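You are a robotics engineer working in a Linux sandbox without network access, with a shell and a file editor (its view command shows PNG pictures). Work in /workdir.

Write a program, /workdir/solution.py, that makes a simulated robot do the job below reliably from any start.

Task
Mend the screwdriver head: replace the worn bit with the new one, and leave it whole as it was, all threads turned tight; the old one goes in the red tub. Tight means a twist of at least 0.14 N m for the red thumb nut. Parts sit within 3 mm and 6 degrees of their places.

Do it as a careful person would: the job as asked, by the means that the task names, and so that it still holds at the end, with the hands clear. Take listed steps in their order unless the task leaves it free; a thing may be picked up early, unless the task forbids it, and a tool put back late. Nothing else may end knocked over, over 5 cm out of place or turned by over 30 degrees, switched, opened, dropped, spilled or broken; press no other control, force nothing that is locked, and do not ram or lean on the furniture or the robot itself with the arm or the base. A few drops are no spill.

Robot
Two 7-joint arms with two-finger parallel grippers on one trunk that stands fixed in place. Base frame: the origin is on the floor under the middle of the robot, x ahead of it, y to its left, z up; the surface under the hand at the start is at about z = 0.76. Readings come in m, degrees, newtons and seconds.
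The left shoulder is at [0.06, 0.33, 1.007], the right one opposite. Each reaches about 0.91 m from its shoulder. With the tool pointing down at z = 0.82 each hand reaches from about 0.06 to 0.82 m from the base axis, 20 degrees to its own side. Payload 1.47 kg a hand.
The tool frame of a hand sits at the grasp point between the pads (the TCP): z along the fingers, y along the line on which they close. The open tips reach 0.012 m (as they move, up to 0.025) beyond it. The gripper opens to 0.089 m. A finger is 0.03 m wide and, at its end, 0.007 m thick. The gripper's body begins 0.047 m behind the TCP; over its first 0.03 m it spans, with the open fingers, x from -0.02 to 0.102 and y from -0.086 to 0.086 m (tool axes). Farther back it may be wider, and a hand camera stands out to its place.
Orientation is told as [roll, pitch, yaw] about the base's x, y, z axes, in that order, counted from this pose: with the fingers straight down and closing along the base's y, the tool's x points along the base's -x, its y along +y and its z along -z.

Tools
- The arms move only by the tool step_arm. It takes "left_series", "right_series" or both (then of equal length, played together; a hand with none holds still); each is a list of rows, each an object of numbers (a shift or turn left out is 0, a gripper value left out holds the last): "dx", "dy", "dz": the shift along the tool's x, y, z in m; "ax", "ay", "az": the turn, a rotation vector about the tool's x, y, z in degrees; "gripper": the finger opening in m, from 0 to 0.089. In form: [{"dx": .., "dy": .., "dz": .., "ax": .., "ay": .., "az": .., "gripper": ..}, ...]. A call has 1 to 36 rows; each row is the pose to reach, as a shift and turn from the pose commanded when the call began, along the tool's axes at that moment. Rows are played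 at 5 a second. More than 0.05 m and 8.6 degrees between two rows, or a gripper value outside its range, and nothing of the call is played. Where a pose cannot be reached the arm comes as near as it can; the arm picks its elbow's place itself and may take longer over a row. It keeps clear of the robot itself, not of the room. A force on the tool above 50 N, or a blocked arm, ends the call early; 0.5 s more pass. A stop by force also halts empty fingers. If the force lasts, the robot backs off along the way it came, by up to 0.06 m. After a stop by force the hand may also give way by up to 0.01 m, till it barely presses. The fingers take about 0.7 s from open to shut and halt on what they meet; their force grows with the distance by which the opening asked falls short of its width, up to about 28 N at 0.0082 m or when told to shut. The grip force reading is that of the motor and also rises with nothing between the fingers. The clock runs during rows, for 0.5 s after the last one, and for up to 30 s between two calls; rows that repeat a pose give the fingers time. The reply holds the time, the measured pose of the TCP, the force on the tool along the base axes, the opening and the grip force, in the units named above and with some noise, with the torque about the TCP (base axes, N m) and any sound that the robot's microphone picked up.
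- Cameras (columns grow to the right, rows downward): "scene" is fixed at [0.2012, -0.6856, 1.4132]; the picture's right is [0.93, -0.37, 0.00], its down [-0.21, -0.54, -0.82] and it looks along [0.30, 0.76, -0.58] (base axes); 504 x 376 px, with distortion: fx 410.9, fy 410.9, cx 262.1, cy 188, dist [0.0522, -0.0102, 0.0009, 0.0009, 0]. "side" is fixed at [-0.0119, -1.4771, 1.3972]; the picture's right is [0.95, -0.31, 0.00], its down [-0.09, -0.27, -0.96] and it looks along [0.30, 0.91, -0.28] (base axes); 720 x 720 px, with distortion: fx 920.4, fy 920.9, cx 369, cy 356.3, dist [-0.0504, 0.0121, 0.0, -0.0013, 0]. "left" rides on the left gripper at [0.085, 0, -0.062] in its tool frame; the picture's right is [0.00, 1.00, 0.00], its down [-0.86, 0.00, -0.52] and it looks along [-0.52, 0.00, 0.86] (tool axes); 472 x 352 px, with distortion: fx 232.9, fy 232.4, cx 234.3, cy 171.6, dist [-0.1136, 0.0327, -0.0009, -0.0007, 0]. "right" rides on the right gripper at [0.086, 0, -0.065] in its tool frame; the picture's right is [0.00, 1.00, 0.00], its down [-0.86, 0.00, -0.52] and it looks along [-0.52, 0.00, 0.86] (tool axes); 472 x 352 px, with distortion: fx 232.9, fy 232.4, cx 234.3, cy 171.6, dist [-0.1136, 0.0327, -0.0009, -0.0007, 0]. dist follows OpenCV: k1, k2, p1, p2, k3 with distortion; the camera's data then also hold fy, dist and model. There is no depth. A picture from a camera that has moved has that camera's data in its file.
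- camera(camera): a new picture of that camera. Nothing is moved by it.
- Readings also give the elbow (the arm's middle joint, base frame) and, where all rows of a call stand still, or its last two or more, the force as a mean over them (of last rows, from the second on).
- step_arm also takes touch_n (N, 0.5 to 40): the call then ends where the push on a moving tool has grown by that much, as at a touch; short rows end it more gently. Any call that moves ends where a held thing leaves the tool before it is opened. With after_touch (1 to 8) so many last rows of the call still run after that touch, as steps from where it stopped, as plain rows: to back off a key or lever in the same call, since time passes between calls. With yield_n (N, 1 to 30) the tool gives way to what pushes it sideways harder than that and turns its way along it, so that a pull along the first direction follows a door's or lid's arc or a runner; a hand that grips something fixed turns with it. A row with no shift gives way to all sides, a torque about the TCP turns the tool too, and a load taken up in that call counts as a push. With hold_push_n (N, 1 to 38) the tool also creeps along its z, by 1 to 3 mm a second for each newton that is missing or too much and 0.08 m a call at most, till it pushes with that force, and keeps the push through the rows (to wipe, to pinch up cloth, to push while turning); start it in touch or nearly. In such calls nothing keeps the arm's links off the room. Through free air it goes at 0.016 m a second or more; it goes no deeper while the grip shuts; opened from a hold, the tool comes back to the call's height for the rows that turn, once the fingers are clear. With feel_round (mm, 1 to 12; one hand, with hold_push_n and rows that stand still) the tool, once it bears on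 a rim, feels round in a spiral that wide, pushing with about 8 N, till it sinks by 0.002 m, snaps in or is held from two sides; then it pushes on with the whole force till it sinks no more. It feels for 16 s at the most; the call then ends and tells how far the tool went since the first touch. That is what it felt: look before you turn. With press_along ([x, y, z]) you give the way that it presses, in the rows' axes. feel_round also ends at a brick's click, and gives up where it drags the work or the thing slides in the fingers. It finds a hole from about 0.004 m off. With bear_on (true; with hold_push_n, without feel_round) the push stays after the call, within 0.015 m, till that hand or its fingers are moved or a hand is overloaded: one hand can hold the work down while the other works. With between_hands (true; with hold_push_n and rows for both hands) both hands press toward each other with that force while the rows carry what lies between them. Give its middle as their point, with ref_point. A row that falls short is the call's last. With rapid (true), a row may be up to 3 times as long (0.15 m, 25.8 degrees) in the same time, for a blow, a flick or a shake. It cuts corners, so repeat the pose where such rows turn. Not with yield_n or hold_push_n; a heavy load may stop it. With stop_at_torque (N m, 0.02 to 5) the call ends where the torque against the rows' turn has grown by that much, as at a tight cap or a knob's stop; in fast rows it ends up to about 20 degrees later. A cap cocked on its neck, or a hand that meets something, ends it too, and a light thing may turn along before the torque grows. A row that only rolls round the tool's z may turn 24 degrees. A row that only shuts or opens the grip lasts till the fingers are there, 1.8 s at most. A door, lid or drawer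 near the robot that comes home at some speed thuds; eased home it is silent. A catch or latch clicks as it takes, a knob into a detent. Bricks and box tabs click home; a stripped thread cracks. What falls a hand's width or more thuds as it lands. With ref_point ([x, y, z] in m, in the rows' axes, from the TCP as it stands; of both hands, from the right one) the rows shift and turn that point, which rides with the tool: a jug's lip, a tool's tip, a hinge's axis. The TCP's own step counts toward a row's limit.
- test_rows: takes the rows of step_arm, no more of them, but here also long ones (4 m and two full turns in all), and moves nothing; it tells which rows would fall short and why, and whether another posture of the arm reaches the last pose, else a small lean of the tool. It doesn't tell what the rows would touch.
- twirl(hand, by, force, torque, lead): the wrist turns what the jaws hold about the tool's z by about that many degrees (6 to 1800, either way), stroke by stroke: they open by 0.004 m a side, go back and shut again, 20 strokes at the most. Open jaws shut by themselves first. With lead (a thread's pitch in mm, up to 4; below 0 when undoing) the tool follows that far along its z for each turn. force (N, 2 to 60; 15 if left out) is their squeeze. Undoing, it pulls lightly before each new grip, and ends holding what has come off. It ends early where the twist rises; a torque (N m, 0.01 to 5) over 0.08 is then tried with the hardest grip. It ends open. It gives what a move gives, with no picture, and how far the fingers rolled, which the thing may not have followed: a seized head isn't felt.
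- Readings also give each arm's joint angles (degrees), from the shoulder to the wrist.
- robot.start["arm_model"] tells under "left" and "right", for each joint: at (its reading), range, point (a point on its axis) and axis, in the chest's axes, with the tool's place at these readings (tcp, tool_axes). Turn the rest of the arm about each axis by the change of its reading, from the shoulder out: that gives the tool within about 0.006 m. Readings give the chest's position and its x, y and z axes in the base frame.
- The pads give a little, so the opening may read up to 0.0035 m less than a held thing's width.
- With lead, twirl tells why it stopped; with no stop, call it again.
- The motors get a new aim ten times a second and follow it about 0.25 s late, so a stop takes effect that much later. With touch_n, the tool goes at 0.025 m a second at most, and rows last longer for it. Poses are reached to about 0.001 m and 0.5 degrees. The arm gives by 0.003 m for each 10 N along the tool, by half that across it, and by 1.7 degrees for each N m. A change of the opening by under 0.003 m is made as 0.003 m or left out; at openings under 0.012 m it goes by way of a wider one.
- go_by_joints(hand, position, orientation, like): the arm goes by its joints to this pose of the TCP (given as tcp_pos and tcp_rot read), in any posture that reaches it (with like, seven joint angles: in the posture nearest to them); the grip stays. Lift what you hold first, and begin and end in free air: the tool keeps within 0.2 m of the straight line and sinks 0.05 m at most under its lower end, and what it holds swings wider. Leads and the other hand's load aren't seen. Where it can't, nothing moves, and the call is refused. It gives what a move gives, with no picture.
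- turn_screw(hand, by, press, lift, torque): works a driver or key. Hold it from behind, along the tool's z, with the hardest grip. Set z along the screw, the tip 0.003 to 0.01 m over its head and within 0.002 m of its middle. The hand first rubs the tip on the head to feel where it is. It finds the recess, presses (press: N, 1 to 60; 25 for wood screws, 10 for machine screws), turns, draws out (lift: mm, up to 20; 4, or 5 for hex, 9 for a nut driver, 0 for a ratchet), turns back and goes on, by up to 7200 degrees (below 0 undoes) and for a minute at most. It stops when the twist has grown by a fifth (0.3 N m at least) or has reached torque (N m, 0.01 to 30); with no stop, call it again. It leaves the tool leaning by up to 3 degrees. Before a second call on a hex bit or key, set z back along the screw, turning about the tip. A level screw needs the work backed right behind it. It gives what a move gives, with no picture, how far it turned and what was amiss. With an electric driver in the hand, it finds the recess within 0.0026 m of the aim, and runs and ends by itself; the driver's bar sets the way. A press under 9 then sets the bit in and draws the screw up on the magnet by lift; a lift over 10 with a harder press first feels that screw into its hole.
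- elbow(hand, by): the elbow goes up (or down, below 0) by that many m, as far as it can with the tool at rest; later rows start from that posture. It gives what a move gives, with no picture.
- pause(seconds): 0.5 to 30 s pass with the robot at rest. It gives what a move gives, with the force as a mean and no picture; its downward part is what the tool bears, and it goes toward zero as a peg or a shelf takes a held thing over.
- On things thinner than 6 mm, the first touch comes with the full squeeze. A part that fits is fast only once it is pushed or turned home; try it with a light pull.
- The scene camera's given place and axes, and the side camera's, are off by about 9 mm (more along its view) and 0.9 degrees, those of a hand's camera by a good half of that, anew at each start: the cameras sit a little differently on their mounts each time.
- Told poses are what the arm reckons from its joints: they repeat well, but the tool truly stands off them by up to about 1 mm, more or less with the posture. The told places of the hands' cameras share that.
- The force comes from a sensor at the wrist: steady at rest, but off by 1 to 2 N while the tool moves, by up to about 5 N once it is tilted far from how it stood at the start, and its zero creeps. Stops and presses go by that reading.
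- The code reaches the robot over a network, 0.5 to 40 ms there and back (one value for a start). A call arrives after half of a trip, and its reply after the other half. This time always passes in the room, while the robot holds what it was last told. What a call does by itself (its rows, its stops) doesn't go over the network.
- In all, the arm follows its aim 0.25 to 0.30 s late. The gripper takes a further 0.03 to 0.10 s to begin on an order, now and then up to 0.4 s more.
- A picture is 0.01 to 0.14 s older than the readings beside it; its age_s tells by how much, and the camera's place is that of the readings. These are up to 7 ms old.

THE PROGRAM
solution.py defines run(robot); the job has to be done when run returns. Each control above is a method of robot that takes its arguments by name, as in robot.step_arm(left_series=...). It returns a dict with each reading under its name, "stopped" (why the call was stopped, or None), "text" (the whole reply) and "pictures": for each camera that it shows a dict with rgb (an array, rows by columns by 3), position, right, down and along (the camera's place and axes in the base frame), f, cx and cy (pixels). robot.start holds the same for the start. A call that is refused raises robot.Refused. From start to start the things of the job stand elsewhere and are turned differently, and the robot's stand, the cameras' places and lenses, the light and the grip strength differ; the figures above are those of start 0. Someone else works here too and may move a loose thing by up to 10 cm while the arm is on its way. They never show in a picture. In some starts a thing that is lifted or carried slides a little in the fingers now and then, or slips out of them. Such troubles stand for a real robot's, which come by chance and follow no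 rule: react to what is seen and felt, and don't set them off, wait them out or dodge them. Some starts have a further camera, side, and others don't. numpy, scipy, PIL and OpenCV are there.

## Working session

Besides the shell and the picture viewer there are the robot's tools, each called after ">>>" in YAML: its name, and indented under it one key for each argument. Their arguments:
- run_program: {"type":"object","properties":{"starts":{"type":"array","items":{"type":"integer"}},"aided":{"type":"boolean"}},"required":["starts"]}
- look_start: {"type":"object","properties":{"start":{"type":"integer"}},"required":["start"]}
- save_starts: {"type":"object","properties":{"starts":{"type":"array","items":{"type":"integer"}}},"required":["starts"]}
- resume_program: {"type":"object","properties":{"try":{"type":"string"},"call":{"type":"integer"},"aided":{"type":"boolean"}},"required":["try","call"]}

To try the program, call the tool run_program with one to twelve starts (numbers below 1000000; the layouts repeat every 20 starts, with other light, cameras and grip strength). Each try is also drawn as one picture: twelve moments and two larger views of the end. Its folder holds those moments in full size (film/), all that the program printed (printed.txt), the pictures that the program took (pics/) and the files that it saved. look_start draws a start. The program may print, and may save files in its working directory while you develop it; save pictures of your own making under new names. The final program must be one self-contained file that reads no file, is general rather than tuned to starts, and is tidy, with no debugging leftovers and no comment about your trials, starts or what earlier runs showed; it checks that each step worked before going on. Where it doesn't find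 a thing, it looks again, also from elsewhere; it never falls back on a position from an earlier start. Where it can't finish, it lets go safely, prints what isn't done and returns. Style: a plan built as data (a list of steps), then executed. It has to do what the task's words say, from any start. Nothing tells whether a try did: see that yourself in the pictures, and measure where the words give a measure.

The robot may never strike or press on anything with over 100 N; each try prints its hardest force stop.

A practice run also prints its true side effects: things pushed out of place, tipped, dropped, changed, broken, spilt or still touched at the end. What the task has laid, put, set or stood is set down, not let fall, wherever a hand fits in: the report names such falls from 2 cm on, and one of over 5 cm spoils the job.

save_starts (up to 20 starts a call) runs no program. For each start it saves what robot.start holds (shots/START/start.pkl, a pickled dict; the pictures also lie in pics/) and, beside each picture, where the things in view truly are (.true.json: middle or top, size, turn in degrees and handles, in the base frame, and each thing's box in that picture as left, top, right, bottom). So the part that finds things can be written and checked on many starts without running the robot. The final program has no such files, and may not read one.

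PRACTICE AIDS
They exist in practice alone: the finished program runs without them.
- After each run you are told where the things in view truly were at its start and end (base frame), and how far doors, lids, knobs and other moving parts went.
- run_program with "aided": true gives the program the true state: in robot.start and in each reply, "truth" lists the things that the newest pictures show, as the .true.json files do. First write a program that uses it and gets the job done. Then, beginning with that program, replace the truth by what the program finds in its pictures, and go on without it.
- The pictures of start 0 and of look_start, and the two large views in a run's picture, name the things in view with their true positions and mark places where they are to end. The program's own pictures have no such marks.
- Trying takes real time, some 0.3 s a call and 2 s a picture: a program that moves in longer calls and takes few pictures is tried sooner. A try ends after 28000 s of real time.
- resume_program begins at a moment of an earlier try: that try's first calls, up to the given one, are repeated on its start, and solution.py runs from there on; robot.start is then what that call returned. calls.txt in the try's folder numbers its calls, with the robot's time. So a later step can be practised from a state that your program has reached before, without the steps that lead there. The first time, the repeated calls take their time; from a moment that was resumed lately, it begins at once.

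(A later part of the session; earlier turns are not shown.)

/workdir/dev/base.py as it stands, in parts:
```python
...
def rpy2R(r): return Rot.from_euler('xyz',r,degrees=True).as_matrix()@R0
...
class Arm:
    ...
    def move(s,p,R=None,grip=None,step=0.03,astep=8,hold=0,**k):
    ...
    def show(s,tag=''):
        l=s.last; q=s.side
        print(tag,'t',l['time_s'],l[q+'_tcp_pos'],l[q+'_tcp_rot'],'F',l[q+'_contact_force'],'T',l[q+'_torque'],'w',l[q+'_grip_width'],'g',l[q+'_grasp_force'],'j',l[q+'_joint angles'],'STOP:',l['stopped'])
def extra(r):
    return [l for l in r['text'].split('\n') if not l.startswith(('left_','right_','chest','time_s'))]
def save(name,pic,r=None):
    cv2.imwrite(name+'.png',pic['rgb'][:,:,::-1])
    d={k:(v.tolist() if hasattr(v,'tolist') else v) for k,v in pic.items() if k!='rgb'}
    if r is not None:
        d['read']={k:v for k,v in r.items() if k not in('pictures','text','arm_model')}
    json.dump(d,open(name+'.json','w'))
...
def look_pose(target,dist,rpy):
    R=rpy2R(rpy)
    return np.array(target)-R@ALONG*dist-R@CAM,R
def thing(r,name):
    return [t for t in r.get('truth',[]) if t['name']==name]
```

>>> run_program:
  starts: [2]
  aided: true

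```text
start 2: the program ran to its end; ended at 22 s after 22 calls; force stops 0; side effects: none; picture: runs/002_start2/film.png
truly, at the start (base frame, m): service stand middle [0.451, -0.238, 0.83], turned -65.0 degrees; new bit middle [0.397, -0.403, 0.8], turned -123.0 degrees; brass barrel middle [0.451, -0.238, 0.848], turned -65.0 degrees; nose yoke middle [0.443, -0.242, 0.897], turned -65.0 degrees; red thumb nut middle [0.434, -0.202, 0.891], turned -65.0 degrees; red thumb nut middle [0.468, -0.275, 0.891], turned -65.0 degrees; head scrap top [0.434, 0.128, 0.764], turned -68.0 degrees; red tub middle [0.434, 0.128, 0.777], turned -68.0 degrees; green bit stand middle [0.397, -0.403, 0.769], turned -123.0 degrees; screwdriver head leaflet middle [0.738, -0.16, 0.893], turned -91.0 degrees; separator door middle [0.654, -0.666, 0.974], turned to 0.0 degrees (shut 0.0, open 110.0); round sticker middle [0.622, -0.247, 0.76], turned -21.0 degrees; module holder middle [0.557, 0.263, 0.775], turned -88.0 degrees; vibration dial middle [0.646, -0.733, 1.068], turned to -0.0 degrees (shut -110.0, open 110.0)
truly, at the end (base frame, m): service stand middle [0.451, -0.238, 0.83], turned -65.0 degrees; new bit middle [0.397, -0.403, 0.8], turned -123.0 degrees; brass barrel middle [0.451, -0.238, 0.848], turned -65.0 degrees; nose yoke middle [0.443, -0.242, 0.897], turned -65.0 degrees; red thumb nut middle [0.434, -0.202, 0.891], turned -65.0 degrees; red thumb nut middle [0.468, -0.275, 0.891], turned -65.0 degrees; head scrap top [0.434, 0.128, 0.764], turned -68.0 degrees; screwdriver head leaflet middle [0.738, -0.16, 0.893], turned -91.0 degrees; round sticker middle [0.622, -0.247, 0.76], turned -21.0 degrees; tape strip middle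 [0.575, -0.31, 0.76], turned -91.0 degrees; torn foam tray middle [0.669, -0.466, 0.767], turned -94.0 degrees; green bit stand middle [0.397, -0.403, 0.769], turned -123.0 degrees; sleeved module middle [0.812, -0.617, 0.769], turned -110.0 degrees; electronics module middle [1.024, -0.167, 0.765], turned -94.0 degrees; red tub middle [0.434, 0.128, 0.777], turned -68.0 degrees; auto-feed screwdriver middle [0.519, -0.637, 0.782], turned -141.0 degrees
truly, parts that move: separator door turns from 0 (shut) to 110 (open) degrees: 0 at the start, 0 to 0 on the way, 0 at the end; vibration dial turns from -110 (shut) to 110 (open) degrees: -0 at the start, -0 to -0 on the way, -0 at the end; bench lamp switch turns from -24 (shut) to 24 (open) degrees: 24 at the start, 24 to 24 on the way, 24 at the end; belt speed dial turns from -100 (shut) to 100 (open) degrees: 0 at the start, 0 to 0 on the way, 0 at the end; belt stop button slides from 0 (shut) to 2 (open) mm: -0 at the start, -0 to -0 on the way, -0 at the end; test button slides from 0 (shut) to 2 (open) mm: -0 at the start, -0 to -0 on the way, -0 at the end
ot': [0.646, -0.733, 1.06], 'now': -0.0, 'shut_open': [-110.0, 110.0]}]
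 t 3.2 [0.2995, 0.3006, 1.1498] [-0.1, -0.1, 0.0] F [0.0, -0.3, 0.1] T [0.03, 0.0, 0.0] w 0.0889 g 0.1 j [33.8, -44.5, -14.0, 121.7, -9.9, 101.7, -158.3] STOP: None
dict_keys(['stopped', 'text', 'time_s', 'left_tcp_pos', 'left_tcp_rot', 'left_contact_force', 'left_torque', 'left_grip_width', 'left_grasp_force', 'left_joint angles', 'left_elbow', 'right_tcp_pos', 'right_tcp_rot', 'right_contact_force', 'right_torque', 'right_grip_width', 'right_grasp_force', 'right_joint angles', 'right_elbow', "left joints allow a turn about the tool's z of", 'chest position', 'chest axes', 'truth', 'pictures']) [] ["left joints allow a turn about the tool's z of: [100.0, -360.0]"]
0 t 7.3 [0.588, -0.1601, 1.0456] [0.0, -28.0, -0.2] F [-0.1, -0.4, 0.1] T [0.04, -0.01, 0.02] w 0.0889 g 0.1 j [-74.8, -45.6, 76.1, 114.7, 51.2, 54.9, 165.8] STOP: None
dict_keys(['stopped', 'text', 'taken', 'truth', 'pictures']) taken
1 t 9.3 [0.7018, -0.0309, 1.027] [0.0, -28.1, 0.0] F [0.5, -1.1, 0.0] T [0.12, 0.07, 0.06] w 0.0889 g 0.0 j [-109.0, -81.1, 68.5, 73.7, 89.4, 85.0, 175.4] STOP: None
2 t 10.7 [0.7107, -0.1093, 1.0244] [0.2, -28.2, 0.0] F [0.0, -0.1, 0.1] T [0.0, 0.0, 0.0] w 0.0889 g 0.1 j [-109.9, -79.7, 70.4, 82.5, 89.4, 83.3, 165.2] STOP: None
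3 t 12.3 [0.7106, -0.2104, 1.0254] [-0.3, -27.9, 0.3] F [0.1, -0.1, 0.1] T [0.0, 0.01, 0.0] w 0.0889 g 0.0 j [-113.6, -77.9, 70.8, 90.4, 89.8, 83.7, 153.0] STOP: None
4 t 14.0 [0.7111, -0.3105, 1.0242] [0.0, -27.9, -0.1] F [-0.2, -0.1, -0.1] T [0.0, -0.04, -0.01] w 0.0889 g 0.0 j [-121.2, -76.1, 71.4, 93.8, 91.6, 85.1, 142.3] STOP: None
5 t 15.8 [0.67, -0.2089, 0.9452] [-0.1, -27.9, -0.1] F [0.1, 0.0, 0.0] T [0.0, 0.01, -0.01] w 0.0889 g 0.0 j [-103.2, -85.5, 74.8, 107.1, 95.5, 79.1, 148.4] STOP: None
6 t 17.4 [0.6699, -0.1093, 0.9454] [0.0, -27.9, 0.1] F [0.1, -0.3, -0.2] T [0.03, -0.01, 0.01] w 0.0889 g 0.1 j [-98.8, -87.5, 74.3, 99.4, 93.9, 78.6, 160.9] STOP: None
7 t 18.8 [0.6698, -0.0207, 0.9449] [0.4, -28.2, 0.0] F [-0.2, 0.0, 0.2] T [-0.01, -0.02, -0.01] w 0.0889 g 0.1 j [-98.1, -88.2, 74.0, 88.8, 92.4, 78.1, 172.7] STOP: None
8 t 20.0 [0.6458, -0.0603, 0.9144] [0.0, -15.0, -0.1] F [-0.2, -0.2, 0.1] T [0.02, -0.03, -0.01] w 0.0889 g 0.1 j [-101.7, -84.0, 77.2, 88.3, 87.1, 88.2, 169.1] STOP: None
9 t 22.2 [0.6451, -0.2605, 0.9139] [0.1, -15.0, -0.1] F [0.0, -0.1, 0.2] T [0.02, 0.02, 0.0] w 0.0889 g 0.0 j [-110.4, -82.1, 77.0, 104.3, 87.9, 88.4, 144.1] STOP: None
```

```bash
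cd /workdir; ls runs/002_start2 runs/002_start2/*/; cat runs/002_start2/calls.txt | head -8 | cut -c1-300; cat > dev/mont.py <<'E'
import sys,cv2,numpy as np
# usage: mont.py out scale ncols rot files...
out,sc,nc,rot=sys.argv[1],float(sys.argv[2]),int(sys.argv[3]),int(sys.argv[4])
ims=[]
for f in sys.argv[5:]:
    crop=None
    if '@' in f: f,c=f.split('@'); crop=list(map(int,c.split(',')))
    im=cv2.imread(f)
    if crop: im=im[crop[1]:crop[3],crop[0]:crop[2]]
    if rot: im=im[::-1,::-1]
    im=cv2.resize(im,None,fx=sc,fy=sc,interpolation=cv2.INTER_CUBIC)
    cv2.putText(im,f.split('/')[-1][:-4],(3,14),0,0.5,(0,255,255),1)
    ims.append(im)
h=max(i.shape[0] for i in ims);w=max(i.shape[1] for i in ims)
ims=[cv2.copyMakeBorder(i,0,h-i.shape[0],0,w-i.shape[1],0) for i in ims]
while len(ims)%nc: ims.append(ims[0]*0)
cv2.imwrite(out,np.vstack([np.hstack(ims[i:i+nc]) for i in range(0,len(ims),nc)]))
E
D=$(dirname $(find runs/002_start2 -name leaf0.png)); python3 dev/mont.py m.png 3 1 1 $D/leaf0.png;  python3 dev/mont.py m2.png 2 2 1 $D/leaf[1-4].png; python3 dev/mont.py m3.png 2 2 1 $D/leaf[5-79].png
```

```text
runs/002_start2:
calls.txt
film
film.png
leaf0.json
leaf0.png
leaf1.json
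leaf1.png
leaf2.json
leaf2.png
leaf3.json
leaf3.png
leaf4.json
leaf4.png
leaf5.json
leaf5.png
leaf6.json
leaf6.png
leaf7.json
leaf7.png
leaf8.json
leaf8.png
leaf9.json
leaf9.png
pics
printed.txt
solution.py

runs/002_start2/film/:
00_0s.png
01_0s.png
02_5s.png
03_5s.png
04_11s.png
05_11s.png
06_16s.png
07_16s.png
08_22s.png
09_22s.png
10_22s.png
11_22s.png

runs/002_start2/pics/:
000_left.json
000_left.png
000_right.json
000_right.png
000_scene.json
000_scene.png
000_side.json
000_side.png
005_right.json
005_right.png
007_right.json
007_right.png
010_right.json
010_right.png
012_right.json
012_right.png
014_right.json
014_right.png
017_right.json
017_right.png
019_right.json
019_right.png
021_right.json
021_right.png
023_right.json
023_right.png
026_right.json
026_right.png
1 3.2 s step_arm
2 5.3 s step_arm
3 7.3 s step_arm
4 7.3 s camera
5 9.3 s step_arm
6 9.3 s camera
7 10.7 s step_arm
8 10.8 s camera
```

View /workdir/m.png

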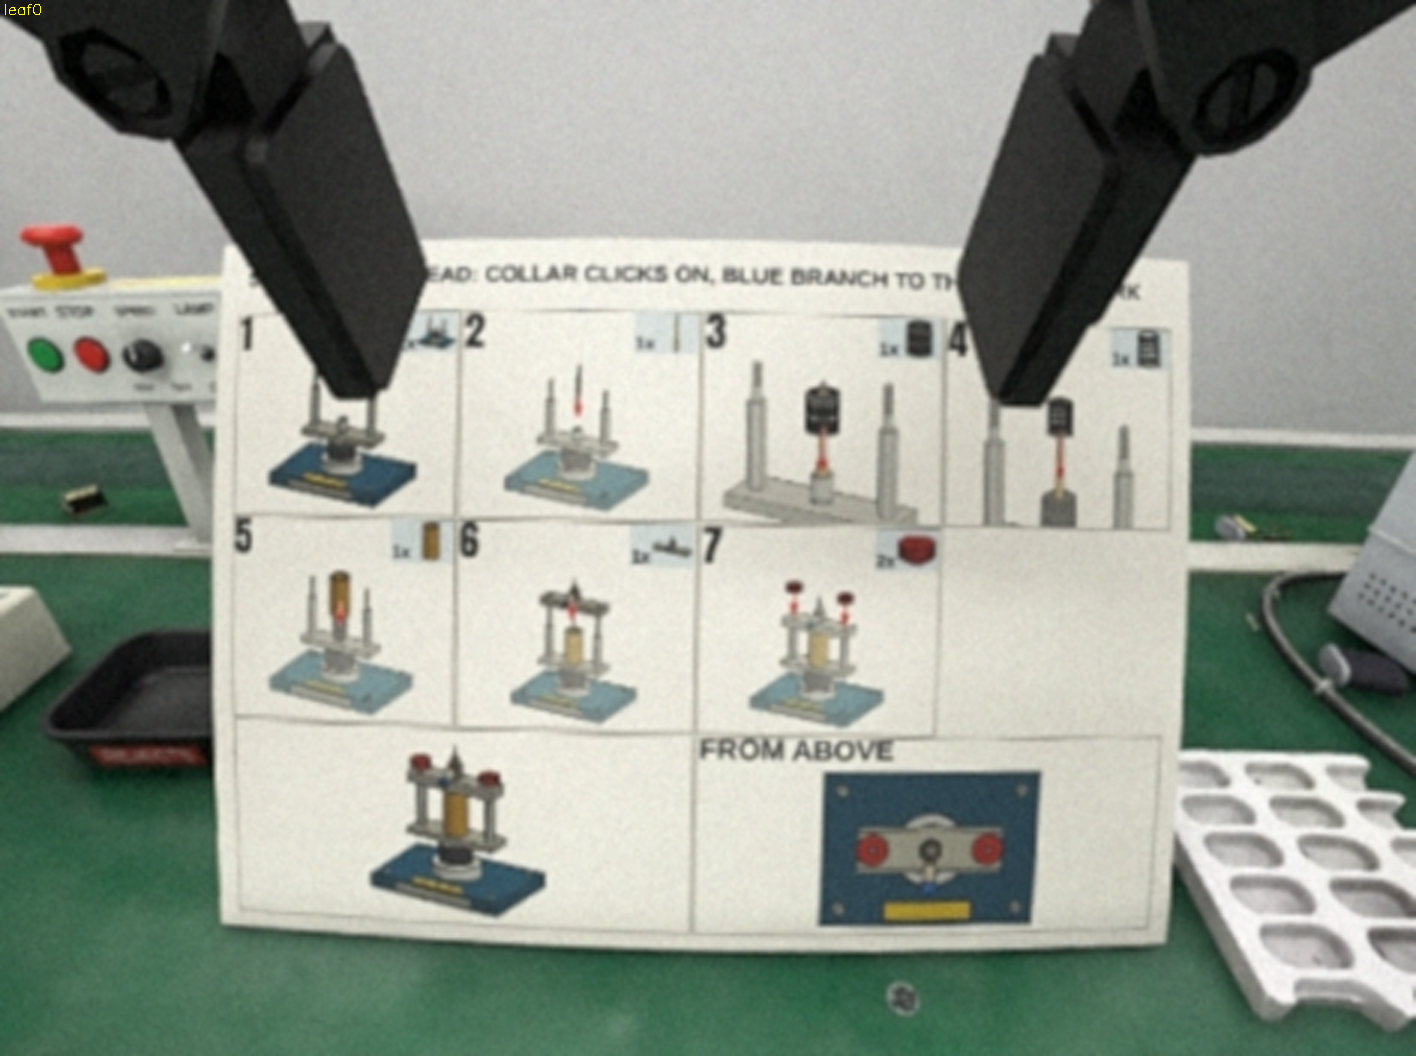

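View /workdir/m2.png

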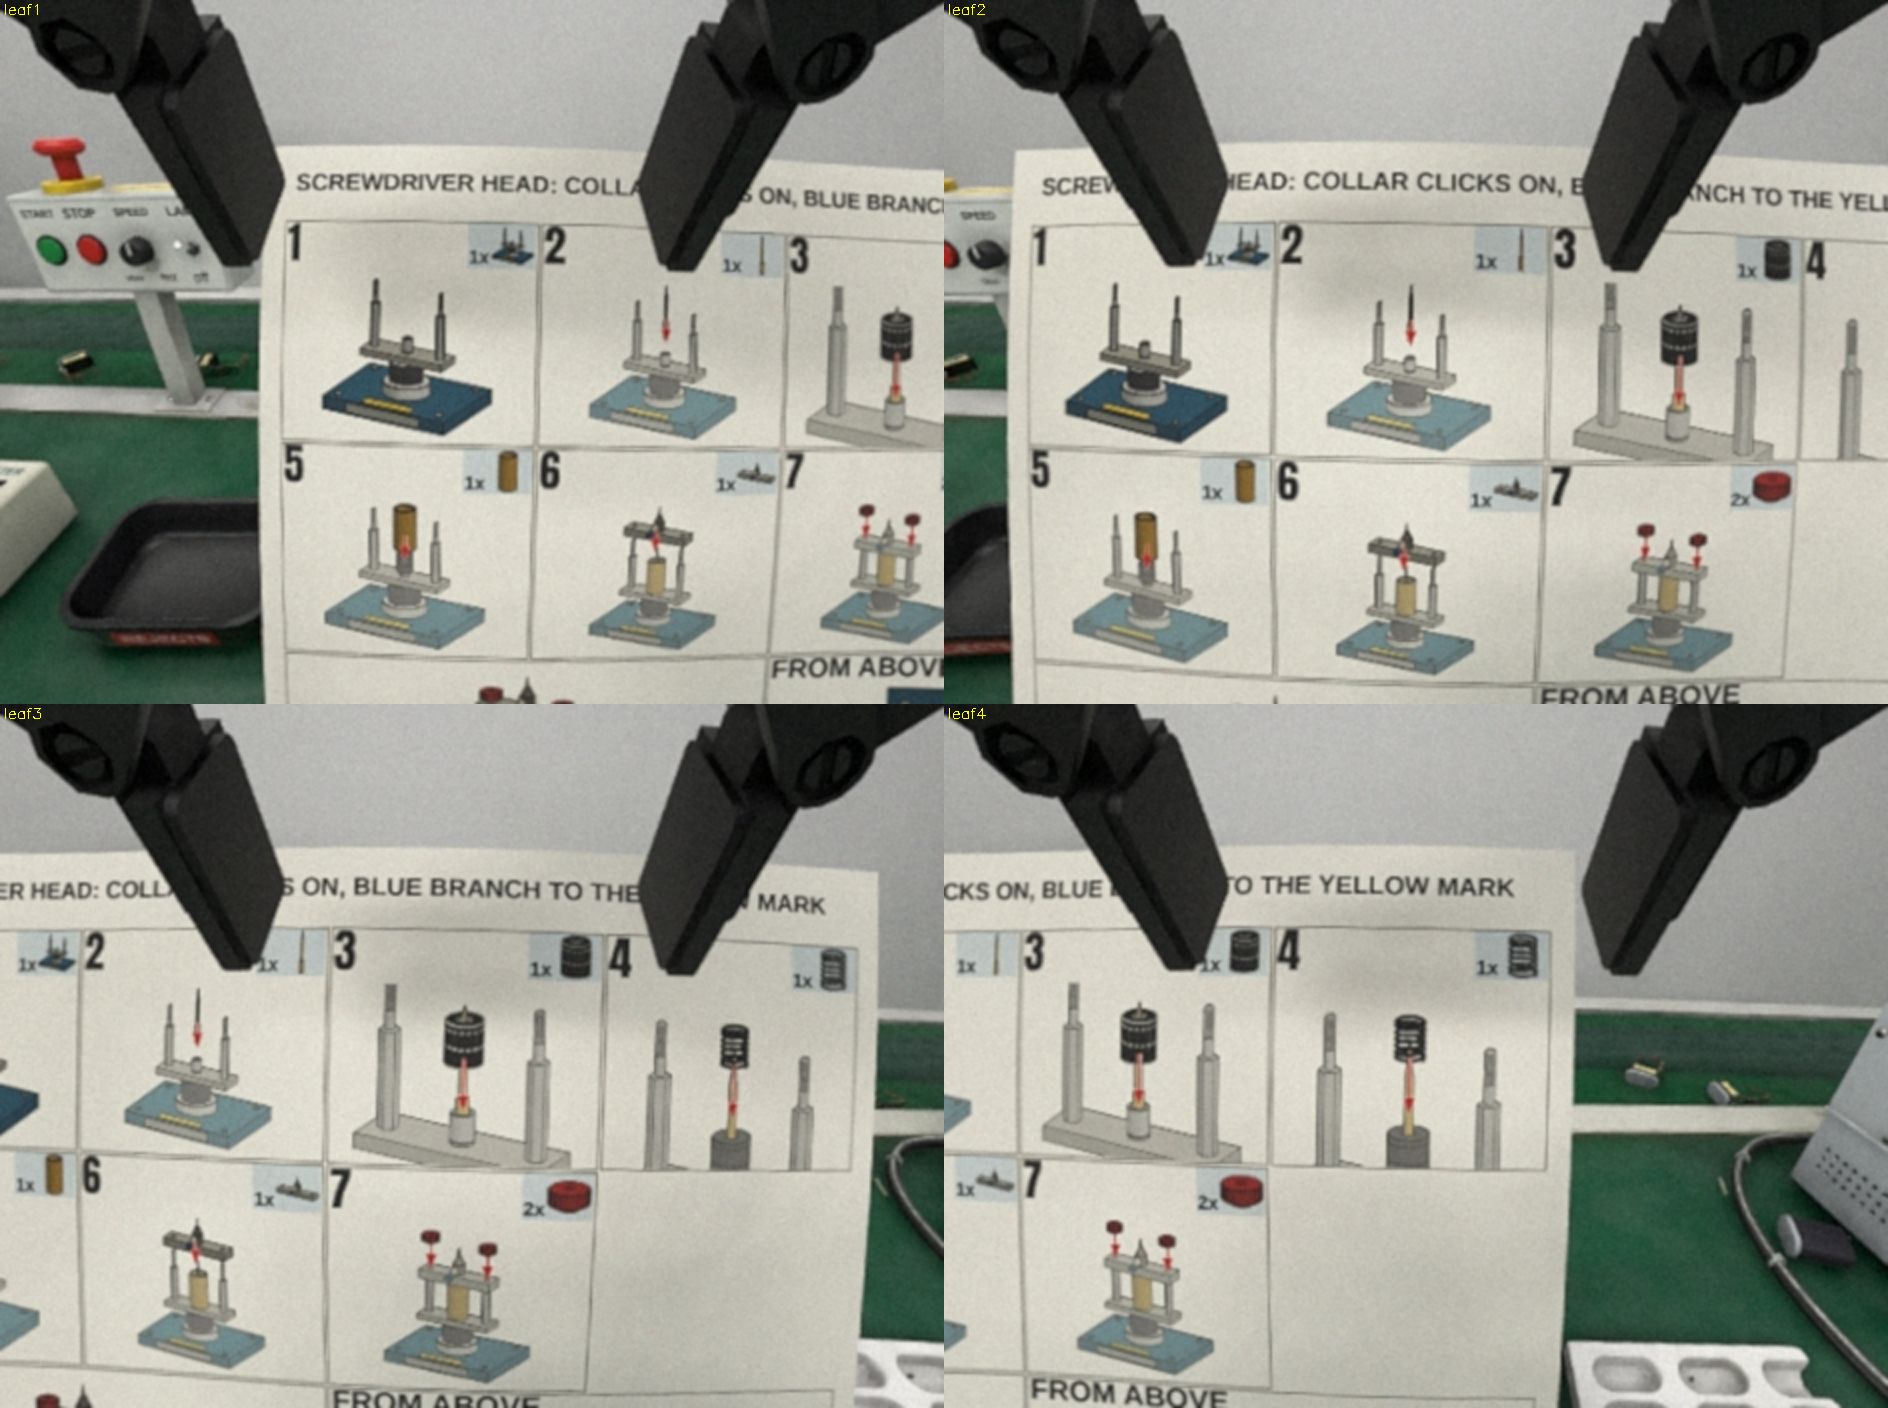

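View /workdir/m3.png

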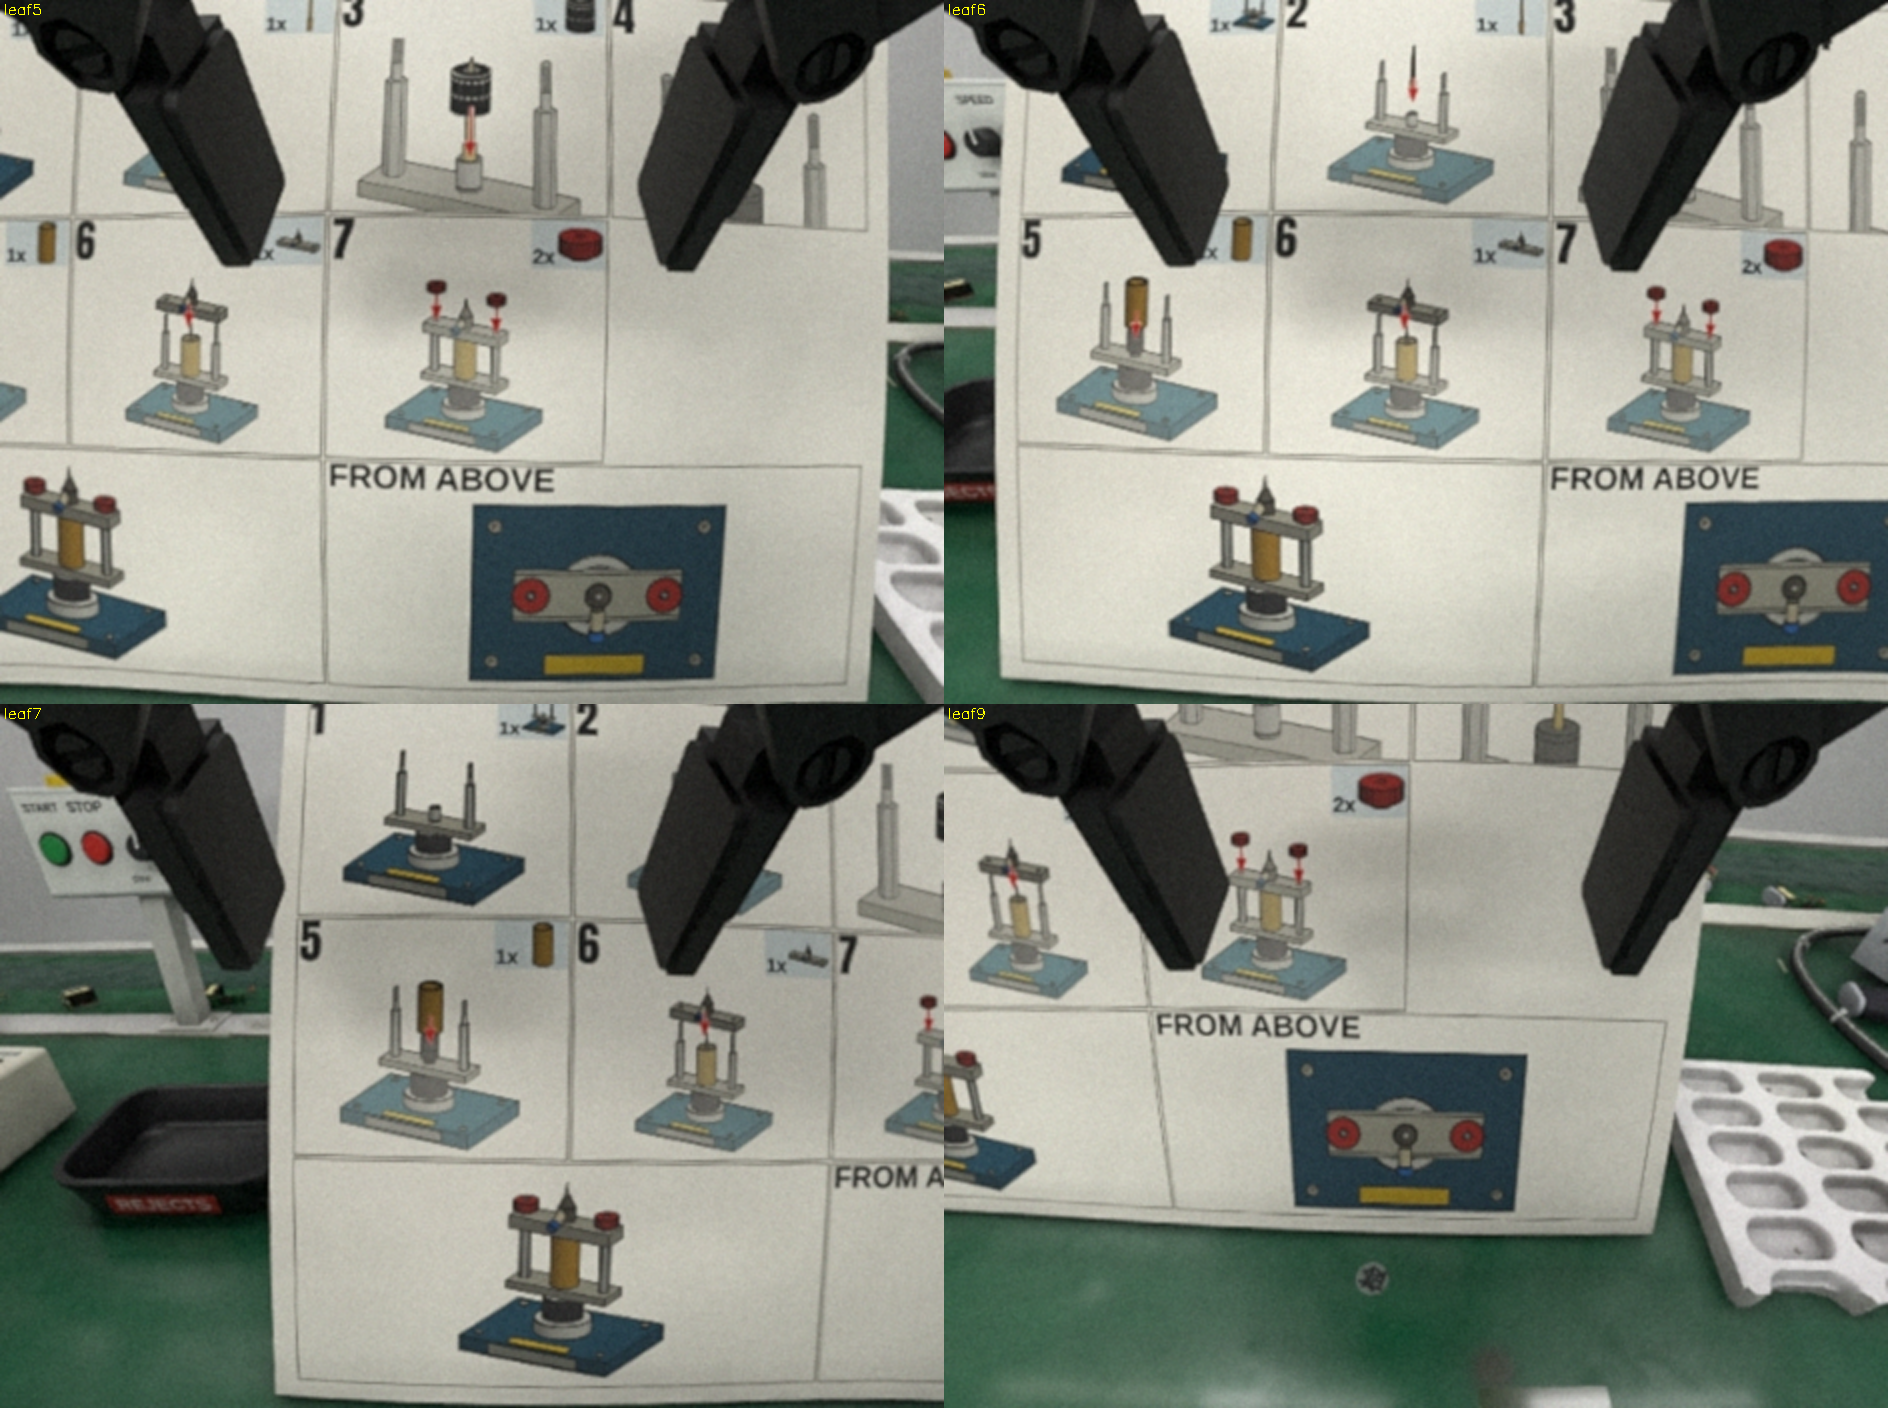

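```bash
cd /workdir; cat > dev/e2.py <<'E'
def run(robot):
    st={'last':robot.start}
    Rr=Arm(robot,'right',st); L=Arm(robot,'left',st)
    S=np.array(thing(robot.start,'service stand')[0]['centre']); yaw=thing(robot.start,'service stand')[0]['yaw']
    B=np.array(thing(robot.start,'new bit')[0]['centre'])
    L.move([0.3,0.35,1.15])
    def snap(n):
        r=robot.camera(camera='right'); save(n,r['pictures']['right'],Rr.last); Rr.show(n); print(extra(Rr.last))
    for i,(t,d,rpy) in enumerate([([S[0],S[1],0.885],0.16,[0,30,yaw+90]),([S[0],S[1],0.885],0.13,[0,0,yaw+90]),([S[0],S[1],0.875],0.15,[0,-35,yaw+90]),([S[0],S[1],0.89],0.15,[0,-35,yaw+40]),([S[0],S[1],0.89],0.15,[0,-20,yaw+0]),
        ([B[0],B[1],0.82],0.14,[0,0,0]),([B[0],B[1],0.81],0.12,[0,-30,0]),([B[0],B[1],0.82],0.14,[0,25,0])]):
        p,R=look_pose(t,d,rpy)
        Rr.move([*(Rr.p[:2]),max(1.0,Rr.p[2])]); Rr.move([p[0],p[1],max(1.0,p[2])],R)
        Rr.move(p,R,hold=1); snap(f'v{i}')
    Rr.move([0.4,-0.4,1.0]); Rr.move([0.52,-0.42,1.0],rpy2R([0,0,0]))
    for w in [0.089,0.06,0.04,0.03,0.02,0.012,0.006,0.0]:
        Rr.move([0.53,-0.38,0.795],rpy2R([0,0,0]),grip=w,hold=4); snap(f'w{int(w*1000)}')
        Rr.move([0.53,-0.38,0.765],touch_n=2,step=0.002); Rr.show('touch')
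E
cat dev/base.py dev/e2.py > solution.py
```

```text
(no output)
```

>>> run_program:
  starts: [2]
  aided: true

```text
start 2: the program ran to its end; ended at 72 s after 59 calls; force stops 0; side effects: none; picture: runs/003_start2/film.png
truly, at the start (base frame, m): service stand middle [0.451, -0.238, 0.83], turned -65.0 degrees; new bit middle [0.397, -0.403, 0.8], turned -123.0 degrees; brass barrel middle [0.451, -0.238, 0.848], turned -65.0 degrees; nose yoke middle [0.443, -0.242, 0.897], turned -65.0 degrees; red thumb nut middle [0.434, -0.202, 0.891], turned -65.0 degrees; red thumb nut middle [0.468, -0.275, 0.891], turned -65.0 degrees; head scrap top [0.434, 0.128, 0.764], turned -68.0 degrees; red tub middle [0.434, 0.128, 0.777], turned -68.0 degrees; green bit stand middle [0.397, -0.403, 0.769], turned -123.0 degrees; screwdriver head leaflet middle [0.738, -0.16, 0.893], turned -91.0 degrees; separator door middle [0.654, -0.666, 0.974], turned to 0.0 degrees (shut 0.0, open 110.0); round sticker middle [0.622, -0.247, 0.76], turned -21.0 degrees; module holder middle [0.557, 0.263, 0.775], turned -88.0 degrees; vibration dial middle [0.646, -0.733, 1.068], turned to -0.0 degrees (shut -110.0, open 110.0)
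truly, at the end (base frame, m): service stand middle [0.451, -0.238, 0.83], turned -65.0 degrees; new bit middle [0.397, -0.403, 0.8], turned -123.0 degrees; brass barrel middle [0.451, -0.238, 0.848], turned -65.0 degrees; nose yoke middle [0.443, -0.242, 0.897], turned -65.0 degrees; red thumb nut middle [0.434, -0.202, 0.891], turned -65.0 degrees; red thumb nut middle [0.468, -0.275, 0.891], turned -65.0 degrees; head scrap top [0.434, 0.128, 0.764], turned -68.0 degrees; tape strip middle [0.575, -0.31, 0.76], turned -91.0 degrees; green bit stand middle [0.397, -0.403, 0.769], turned -123.0 degrees; round sticker middle [0.622, -0.247, 0.76], turned -21.0 degrees; torn foam tray middle [0.669, -0.466, 0.767], turned -94.0 degrees; auto-feed screwdriver middle [0.519, -0.637, 0.782], turned -141.0 degrees; screwdriver head leaflet middle [0.738, -0.16, 0.893], turned -91.0 degrees; clear screw tube middle [0.539, -0.684, 0.823]; screwdriver trigger middle [0.478, -0.688, 0.803], turned to -0.0 degrees (shut 0.0, open 3.0); screwdriver direction switch middle [0.428, -0.724, 0.8], slid to -0.004 (shut -0.004, open 0.004)
truly, parts that move: separator door turns from 0 (shut) to 110 (open) degrees: 0 at the start, 0 to 0 on the way, 0 at the end; vibration dial turns from -110 (shut) to 110 (open) degrees: -0 at the start, -0 to -0 on the way, -0 at the end; screwdriver trigger turns from 0 (shut) to 3 (open) degrees: -0 at the start, -0 to -0 on the way, -0 at the end; screwdriver direction switch slides from -4 (shut) to 4 (open) mm: -4 at the start, -4 to -4 on the way, -4 at the end
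0.0, 0.0, 0.2] F [-0.2, -0.1, 0.1] T [0.0, -0.04, -0.01] w 0.03 g 0.0 j [-8.6, 17.7, 2.5, 127.9, -1.4, 34.5, 174.7] STOP: stopped in row 7 (right hand): the force on the tool changed by as much as was asked; the commanded pose now lies on the row's line, as far along as the tool got
w20 t 59.7 [0.53, -0.3799, 0.7956] [0.0, 0.0, 0.2] F [-0.2, -0.3, -0.2] T [0.02, -0.04, 0.0] w 0.0201 g 0.1 j [-8.5, 16.3, 2.4, 127.7, -1.2, 36.1, 174.6] STOP: None
["right joints allow a turn about the tool's z of: [0.0, -360.0]"]
touch t 61.6 [0.5303, -0.38, 0.7853] [0.0, 0.0, 0.2] F [0.0, -0.3, 0.5] T [0.03, 0.0, 0.0] w 0.0201 g 0.1 j [-8.4, 17.7, 2.3, 127.8, -1.2, 34.6, 174.6] STOP: stopped in row 7 (right hand): the force on the tool changed by as much as was asked; the commanded pose now lies on the row's line, as far along as the tool got
w12 t 63.2 [0.5298, -0.3797, 0.7942] [0.0, 0.1, -0.3] F [-0.1, -0.3, 0.1] T [0.03, -0.02, 0.0] w 0.0118 g 0.0 j [-8.2, 16.4, 2.2, 127.7, -1.1, 35.9, 175.0] STOP: None
["right joints allow a turn about the tool's z of: [0.0, -360.0]"]
touch t 65.2 [0.5297, -0.3794, 0.7852] [0.0, 0.1, -0.3] F [-0.5, -0.1, 0.7] T [0.02, -0.05, 0.0] w 0.0118 g 0.3 j [-8.0, 17.6, 2.0, 127.9, -1.1, 34.6, 175.0] STOP: stopped in row 7 (right hand): the force on the tool changed by as much as was asked; the commanded pose now lies on the row's line, as far along as the tool got
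w6 t 66.8 [0.53, -0.3808, 0.7949] [0.0, 0.0, 0.2] F [0.0, -0.6, 0.0] T [0.08, -0.01, 0.0] w 0.0057 g 0.1 j [-8.1, 16.4, 1.9, 127.7, -1.0, 35.9, 174.3] STOP: None
["right joints allow a turn about the tool's z of: [0.0, -360.0]"]
touch t 68.8 [0.5295, -0.3805, 0.7848] [0.0, 0.0, 0.2] F [-0.2, -0.3, 0.4] T [0.04, 0.0, -0.01] w 0.0057 g 0.1 j [-7.9, 17.6, 1.8, 128.0, -1.0, 34.4, 174.3] STOP: stopped in row 7 (right hand): the force on the tool changed by as much as was asked; the commanded pose now lies on the row's line, as far along as the tool got
w0 t 70.3 [0.5304, -0.3803, 0.7946] [0.0, 0.0, 0.2] F [0.2, 0.0, -0.3] T [-0.01, 0.01, 0.0] w 0.0 g 20.0 j [-7.8, 16.4, 1.7, 127.6, -0.9, 35.9, 174.3] STOP: None
["right joints allow a turn about the tool's z of: [0.0, -360.0]"]
touch t 72.4 [0.5307, -0.3801, 0.7842] [0.0, 0.0, 0.2] F [0.5, -0.5, 0.8] T [0.07, 0.09, 0.0] w 0.0 g 19.3 j [-7.7, 17.8, 1.6, 127.8, -0.9, 34.4, 174.3] STOP: stopped in row 8 (right hand): the force on the tool changed by as much as was asked; the commanded pose now lies on the row's line, as far along as the tool got
```

```bash
cd /workdir; D=runs/003_start2; grep -v '^\[' $D/printed.txt | cut -c1-170; python3 dev/mont.py m.png 2 2 1 $D/v[0-3].png; python3 dev/mont.py m2.png 2 2 1 $D/v[4-7].png
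```

```text
v0 t 8.3 [0.485, -0.2221, 0.9456] [0.1, 29.9, 24.9] F [-0.3, 0.2, 0.5] T [-0.03, -0.09, 0.01] w 0.0889 g 0.1 j [3.2, 20.7, 16.0, 93.7, -8.2, 96.4, 176.0] STOP: None
v1 t 12.1 [0.467, -0.2289, 0.9308] [-0.1, 0.2, 25.2] F [-0.1, -0.1, 0.2] T [0.0, -0.01, -0.01] w 0.0889 g 0.0 j [-0.4, -7.2, 14.0, 130.8, 1.9, 56.4, 167.3] STOP: None
v2 t 16.2 [0.4245, -0.2502, 0.9318] [0.2, -34.8, 24.8] F [-0.1, -0.1, -0.1] T [0.02, -0.03, -0.01] w 0.0889 g 0.1 j [14.2, -35.4, -1.4, 168.4, 26.3, 14.2, 144.3] STOP: No
v3 t 20.2 [0.4246, -0.2282, 0.9968] [0.1, -35.0, -19.0] F [0.1, -0.1, 0.1] T [0.0, 0.02, -0.01] w 0.0889 g 0.1 j [-47.7, -82.6, 59.3, 151.2, 61.9, 62.6, 175.5] STOP: None
v4 t 22.6 [0.4246, -0.2284, 0.9997] [0.1, -35.0, -19.0] F [0.1, 0.0, -0.1] T [-0.01, 0.0, -0.01] w 0.0889 g 0.1 j [-47.8, -82.4, 58.8, 150.9, 61.5, 62.9, 175.5] STOP: Non
v5 t 26.9 [0.4099, -0.402, 0.8747] [-0.2, 0.3, 0.1] F [0.2, 0.0, 0.3] T [-0.02, 0.02, -0.01] w 0.0889 g 0.1 j [-78.4, -31.8, 65.3, 145.6, 35.5, 54.9, 140.7] STOP: None
v6 t 32.0 [0.3979, -0.4034, 0.8538] [-0.1, -30.0, -0.2] F [0.1, -0.1, -0.1] T [0.01, 0.01, 0.0] w 0.0889 g 0.0 j [-45.0, -29.4, 43.9, 167.3, 82.0, 19.6, 104.7] STOP: None
v7 t 37.5 [0.4319, -0.4029, 0.8627] [-0.1, 25.0, 0.0] F [0.3, 0.4, 0.4] T [-0.08, 0.02, 0.03] w 0.0889 g 0.1 j [-24.6, 10.8, 16.4, 120.8, -6.7, 73.8, 175.5] STOP: None
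w89 t 43.5 [0.5298, -0.3803, 0.7952] [-0.1, 0.0, 0.2] F [-0.5, -0.1, 0.2] T [0.01, -0.06, -0.01] w 0.0889 g 0.1 j [-9.8, 16.4, 3.7, 127.7, -1.9, 36.0, 175.1] STOP: None
touch t 46.9 [0.5299, -0.3799, 0.7722] [0.0, 0.0, 0.2] F [0.1, 0.1, 0.1] T [0.0, 0.02, 0.0] w 0.0889 g 0.2 j [-9.4, 19.5, 3.3, 128.0, -2.1, 32.6, 175.2] STOP: stopped in 
w60 t 48.5 [0.5301, -0.3799, 0.7948] [0.0, 0.0, -0.3] F [0.1, -0.2, -0.5] T [0.01, 0.01, -0.01] w 0.06 g 0.1 j [-9.2, 16.4, 3.2, 127.7, -1.6, 36.0, 175.4] STOP: None
touch t 50.9 [0.5306, -0.3797, 0.7809] [0.0, 0.0, -0.3] F [-0.2, -0.3, 0.8] T [0.04, -0.03, 0.0] w 0.06 g 0.3 j [-8.9, 18.3, 2.9, 127.8, -1.6, 34.0, 175.4] STOP: stopped 
w40 t 52.5 [0.5291, -0.3798, 0.7948] [0.0, 0.0, -0.3] F [0.0, -0.1, 0.2] T [-0.01, 0.0, -0.01] w 0.0399 g 0.0 j [-8.9, 16.2, 2.8, 127.9, -1.4, 35.9, 175.2] STOP: None
touch t 54.5 [0.53, -0.3807, 0.7841] [0.0, 0.0, -0.3] F [0.0, -0.1, 0.3] T [0.0, 0.0, -0.01] w 0.0399 g 0.0 j [-8.8, 17.8, 2.6, 127.8, -1.4, 34.4, 175.2] STOP: stopped in
w30 t 56.1 [0.5303, -0.3795, 0.7947] [0.0, 0.0, 0.2] F [0.1, -0.2, 0.0] T [0.02, 0.02, -0.01] w 0.03 g 0.0 j [-8.7, 16.4, 2.7, 127.7, -1.3, 36.0, 174.7] STOP: None
touch t 58.1 [0.5299, -0.3799, 0.7846] [0.0, 0.0, 0.2] F [-0.2, -0.1, 0.1] T [0.0, -0.04, -0.01] w 0.03 g 0.0 j [-8.6, 17.7, 2.5, 127.9, -1.4, 34.5, 174.7] STOP: stopped 
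w20 t 59.7 [0.53, -0.3799, 0.7956] [0.0, 0.0, 0.2] F [-0.2, -0.3, -0.2] T [0.02, -0.04, 0.0] w 0.0201 g 0.1 j [-8.5, 16.3, 2.4, 127.7, -1.2, 36.1, 174.6] STOP: None
touch t 61.6 [0.5303, -0.38, 0.7853] [0.0, 0.0, 0.2] F [0.0, -0.3, 0.5] T [0.03, 0.0, 0.0] w 0.0201 g 0.1 j [-8.4, 17.7, 2.3, 127.8, -1.2, 34.6, 174.6] STOP: stopped in r
w12 t 63.2 [0.5298, -0.3797, 0.7942] [0.0, 0.1, -0.3] F [-0.1, -0.3, 0.1] T [0.03, -0.02, 0.0] w 0.0118 g 0.0 j [-8.2, 16.4, 2.2, 127.7, -1.1, 35.9, 175.0] STOP: None
touch t 65.2 [0.5297, -0.3794, 0.7852] [0.0, 0.1, -0.3] F [-0.5, -0.1, 0.7] T [0.02, -0.05, 0.0] w 0.0118 g 0.3 j [-8.0, 17.6, 2.0, 127.9, -1.1, 34.6, 175.0] STOP: stoppe
w6 t 66.8 [0.53, -0.3808, 0.7949] [0.0, 0.0, 0.2] F [0.0, -0.6, 0.0] T [0.08, -0.01, 0.0] w 0.0057 g 0.1 j [-8.1, 16.4, 1.9, 127.7, -1.0, 35.9, 174.3] STOP: None
touch t 68.8 [0.5295, -0.3805, 0.7848] [0.0, 0.0, 0.2] F [-0.2, -0.3, 0.4] T [0.04, 0.0, -0.01] w 0.0057 g 0.1 j [-7.9, 17.6, 1.8, 128.0, -1.0, 34.4, 174.3] STOP: stopped
w0 t 70.3 [0.5304, -0.3803, 0.7946] [0.0, 0.0, 0.2] F [0.2, 0.0, -0.3] T [-0.01, 0.01, 0.0] w 0.0 g 20.0 j [-7.8, 16.4, 1.7, 127.6, -0.9, 35.9, 174.3] STOP: None
touch t 72.4 [0.5307, -0.3801, 0.7842] [0.0, 0.0, 0.2] F [0.5, -0.5, 0.8] T [0.07, 0.09, 0.0] w 0.0 g 19.3 j [-7.7, 17.8, 1.6, 127.8, -0.9, 34.4, 174.3] STOP: stopped in 
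```

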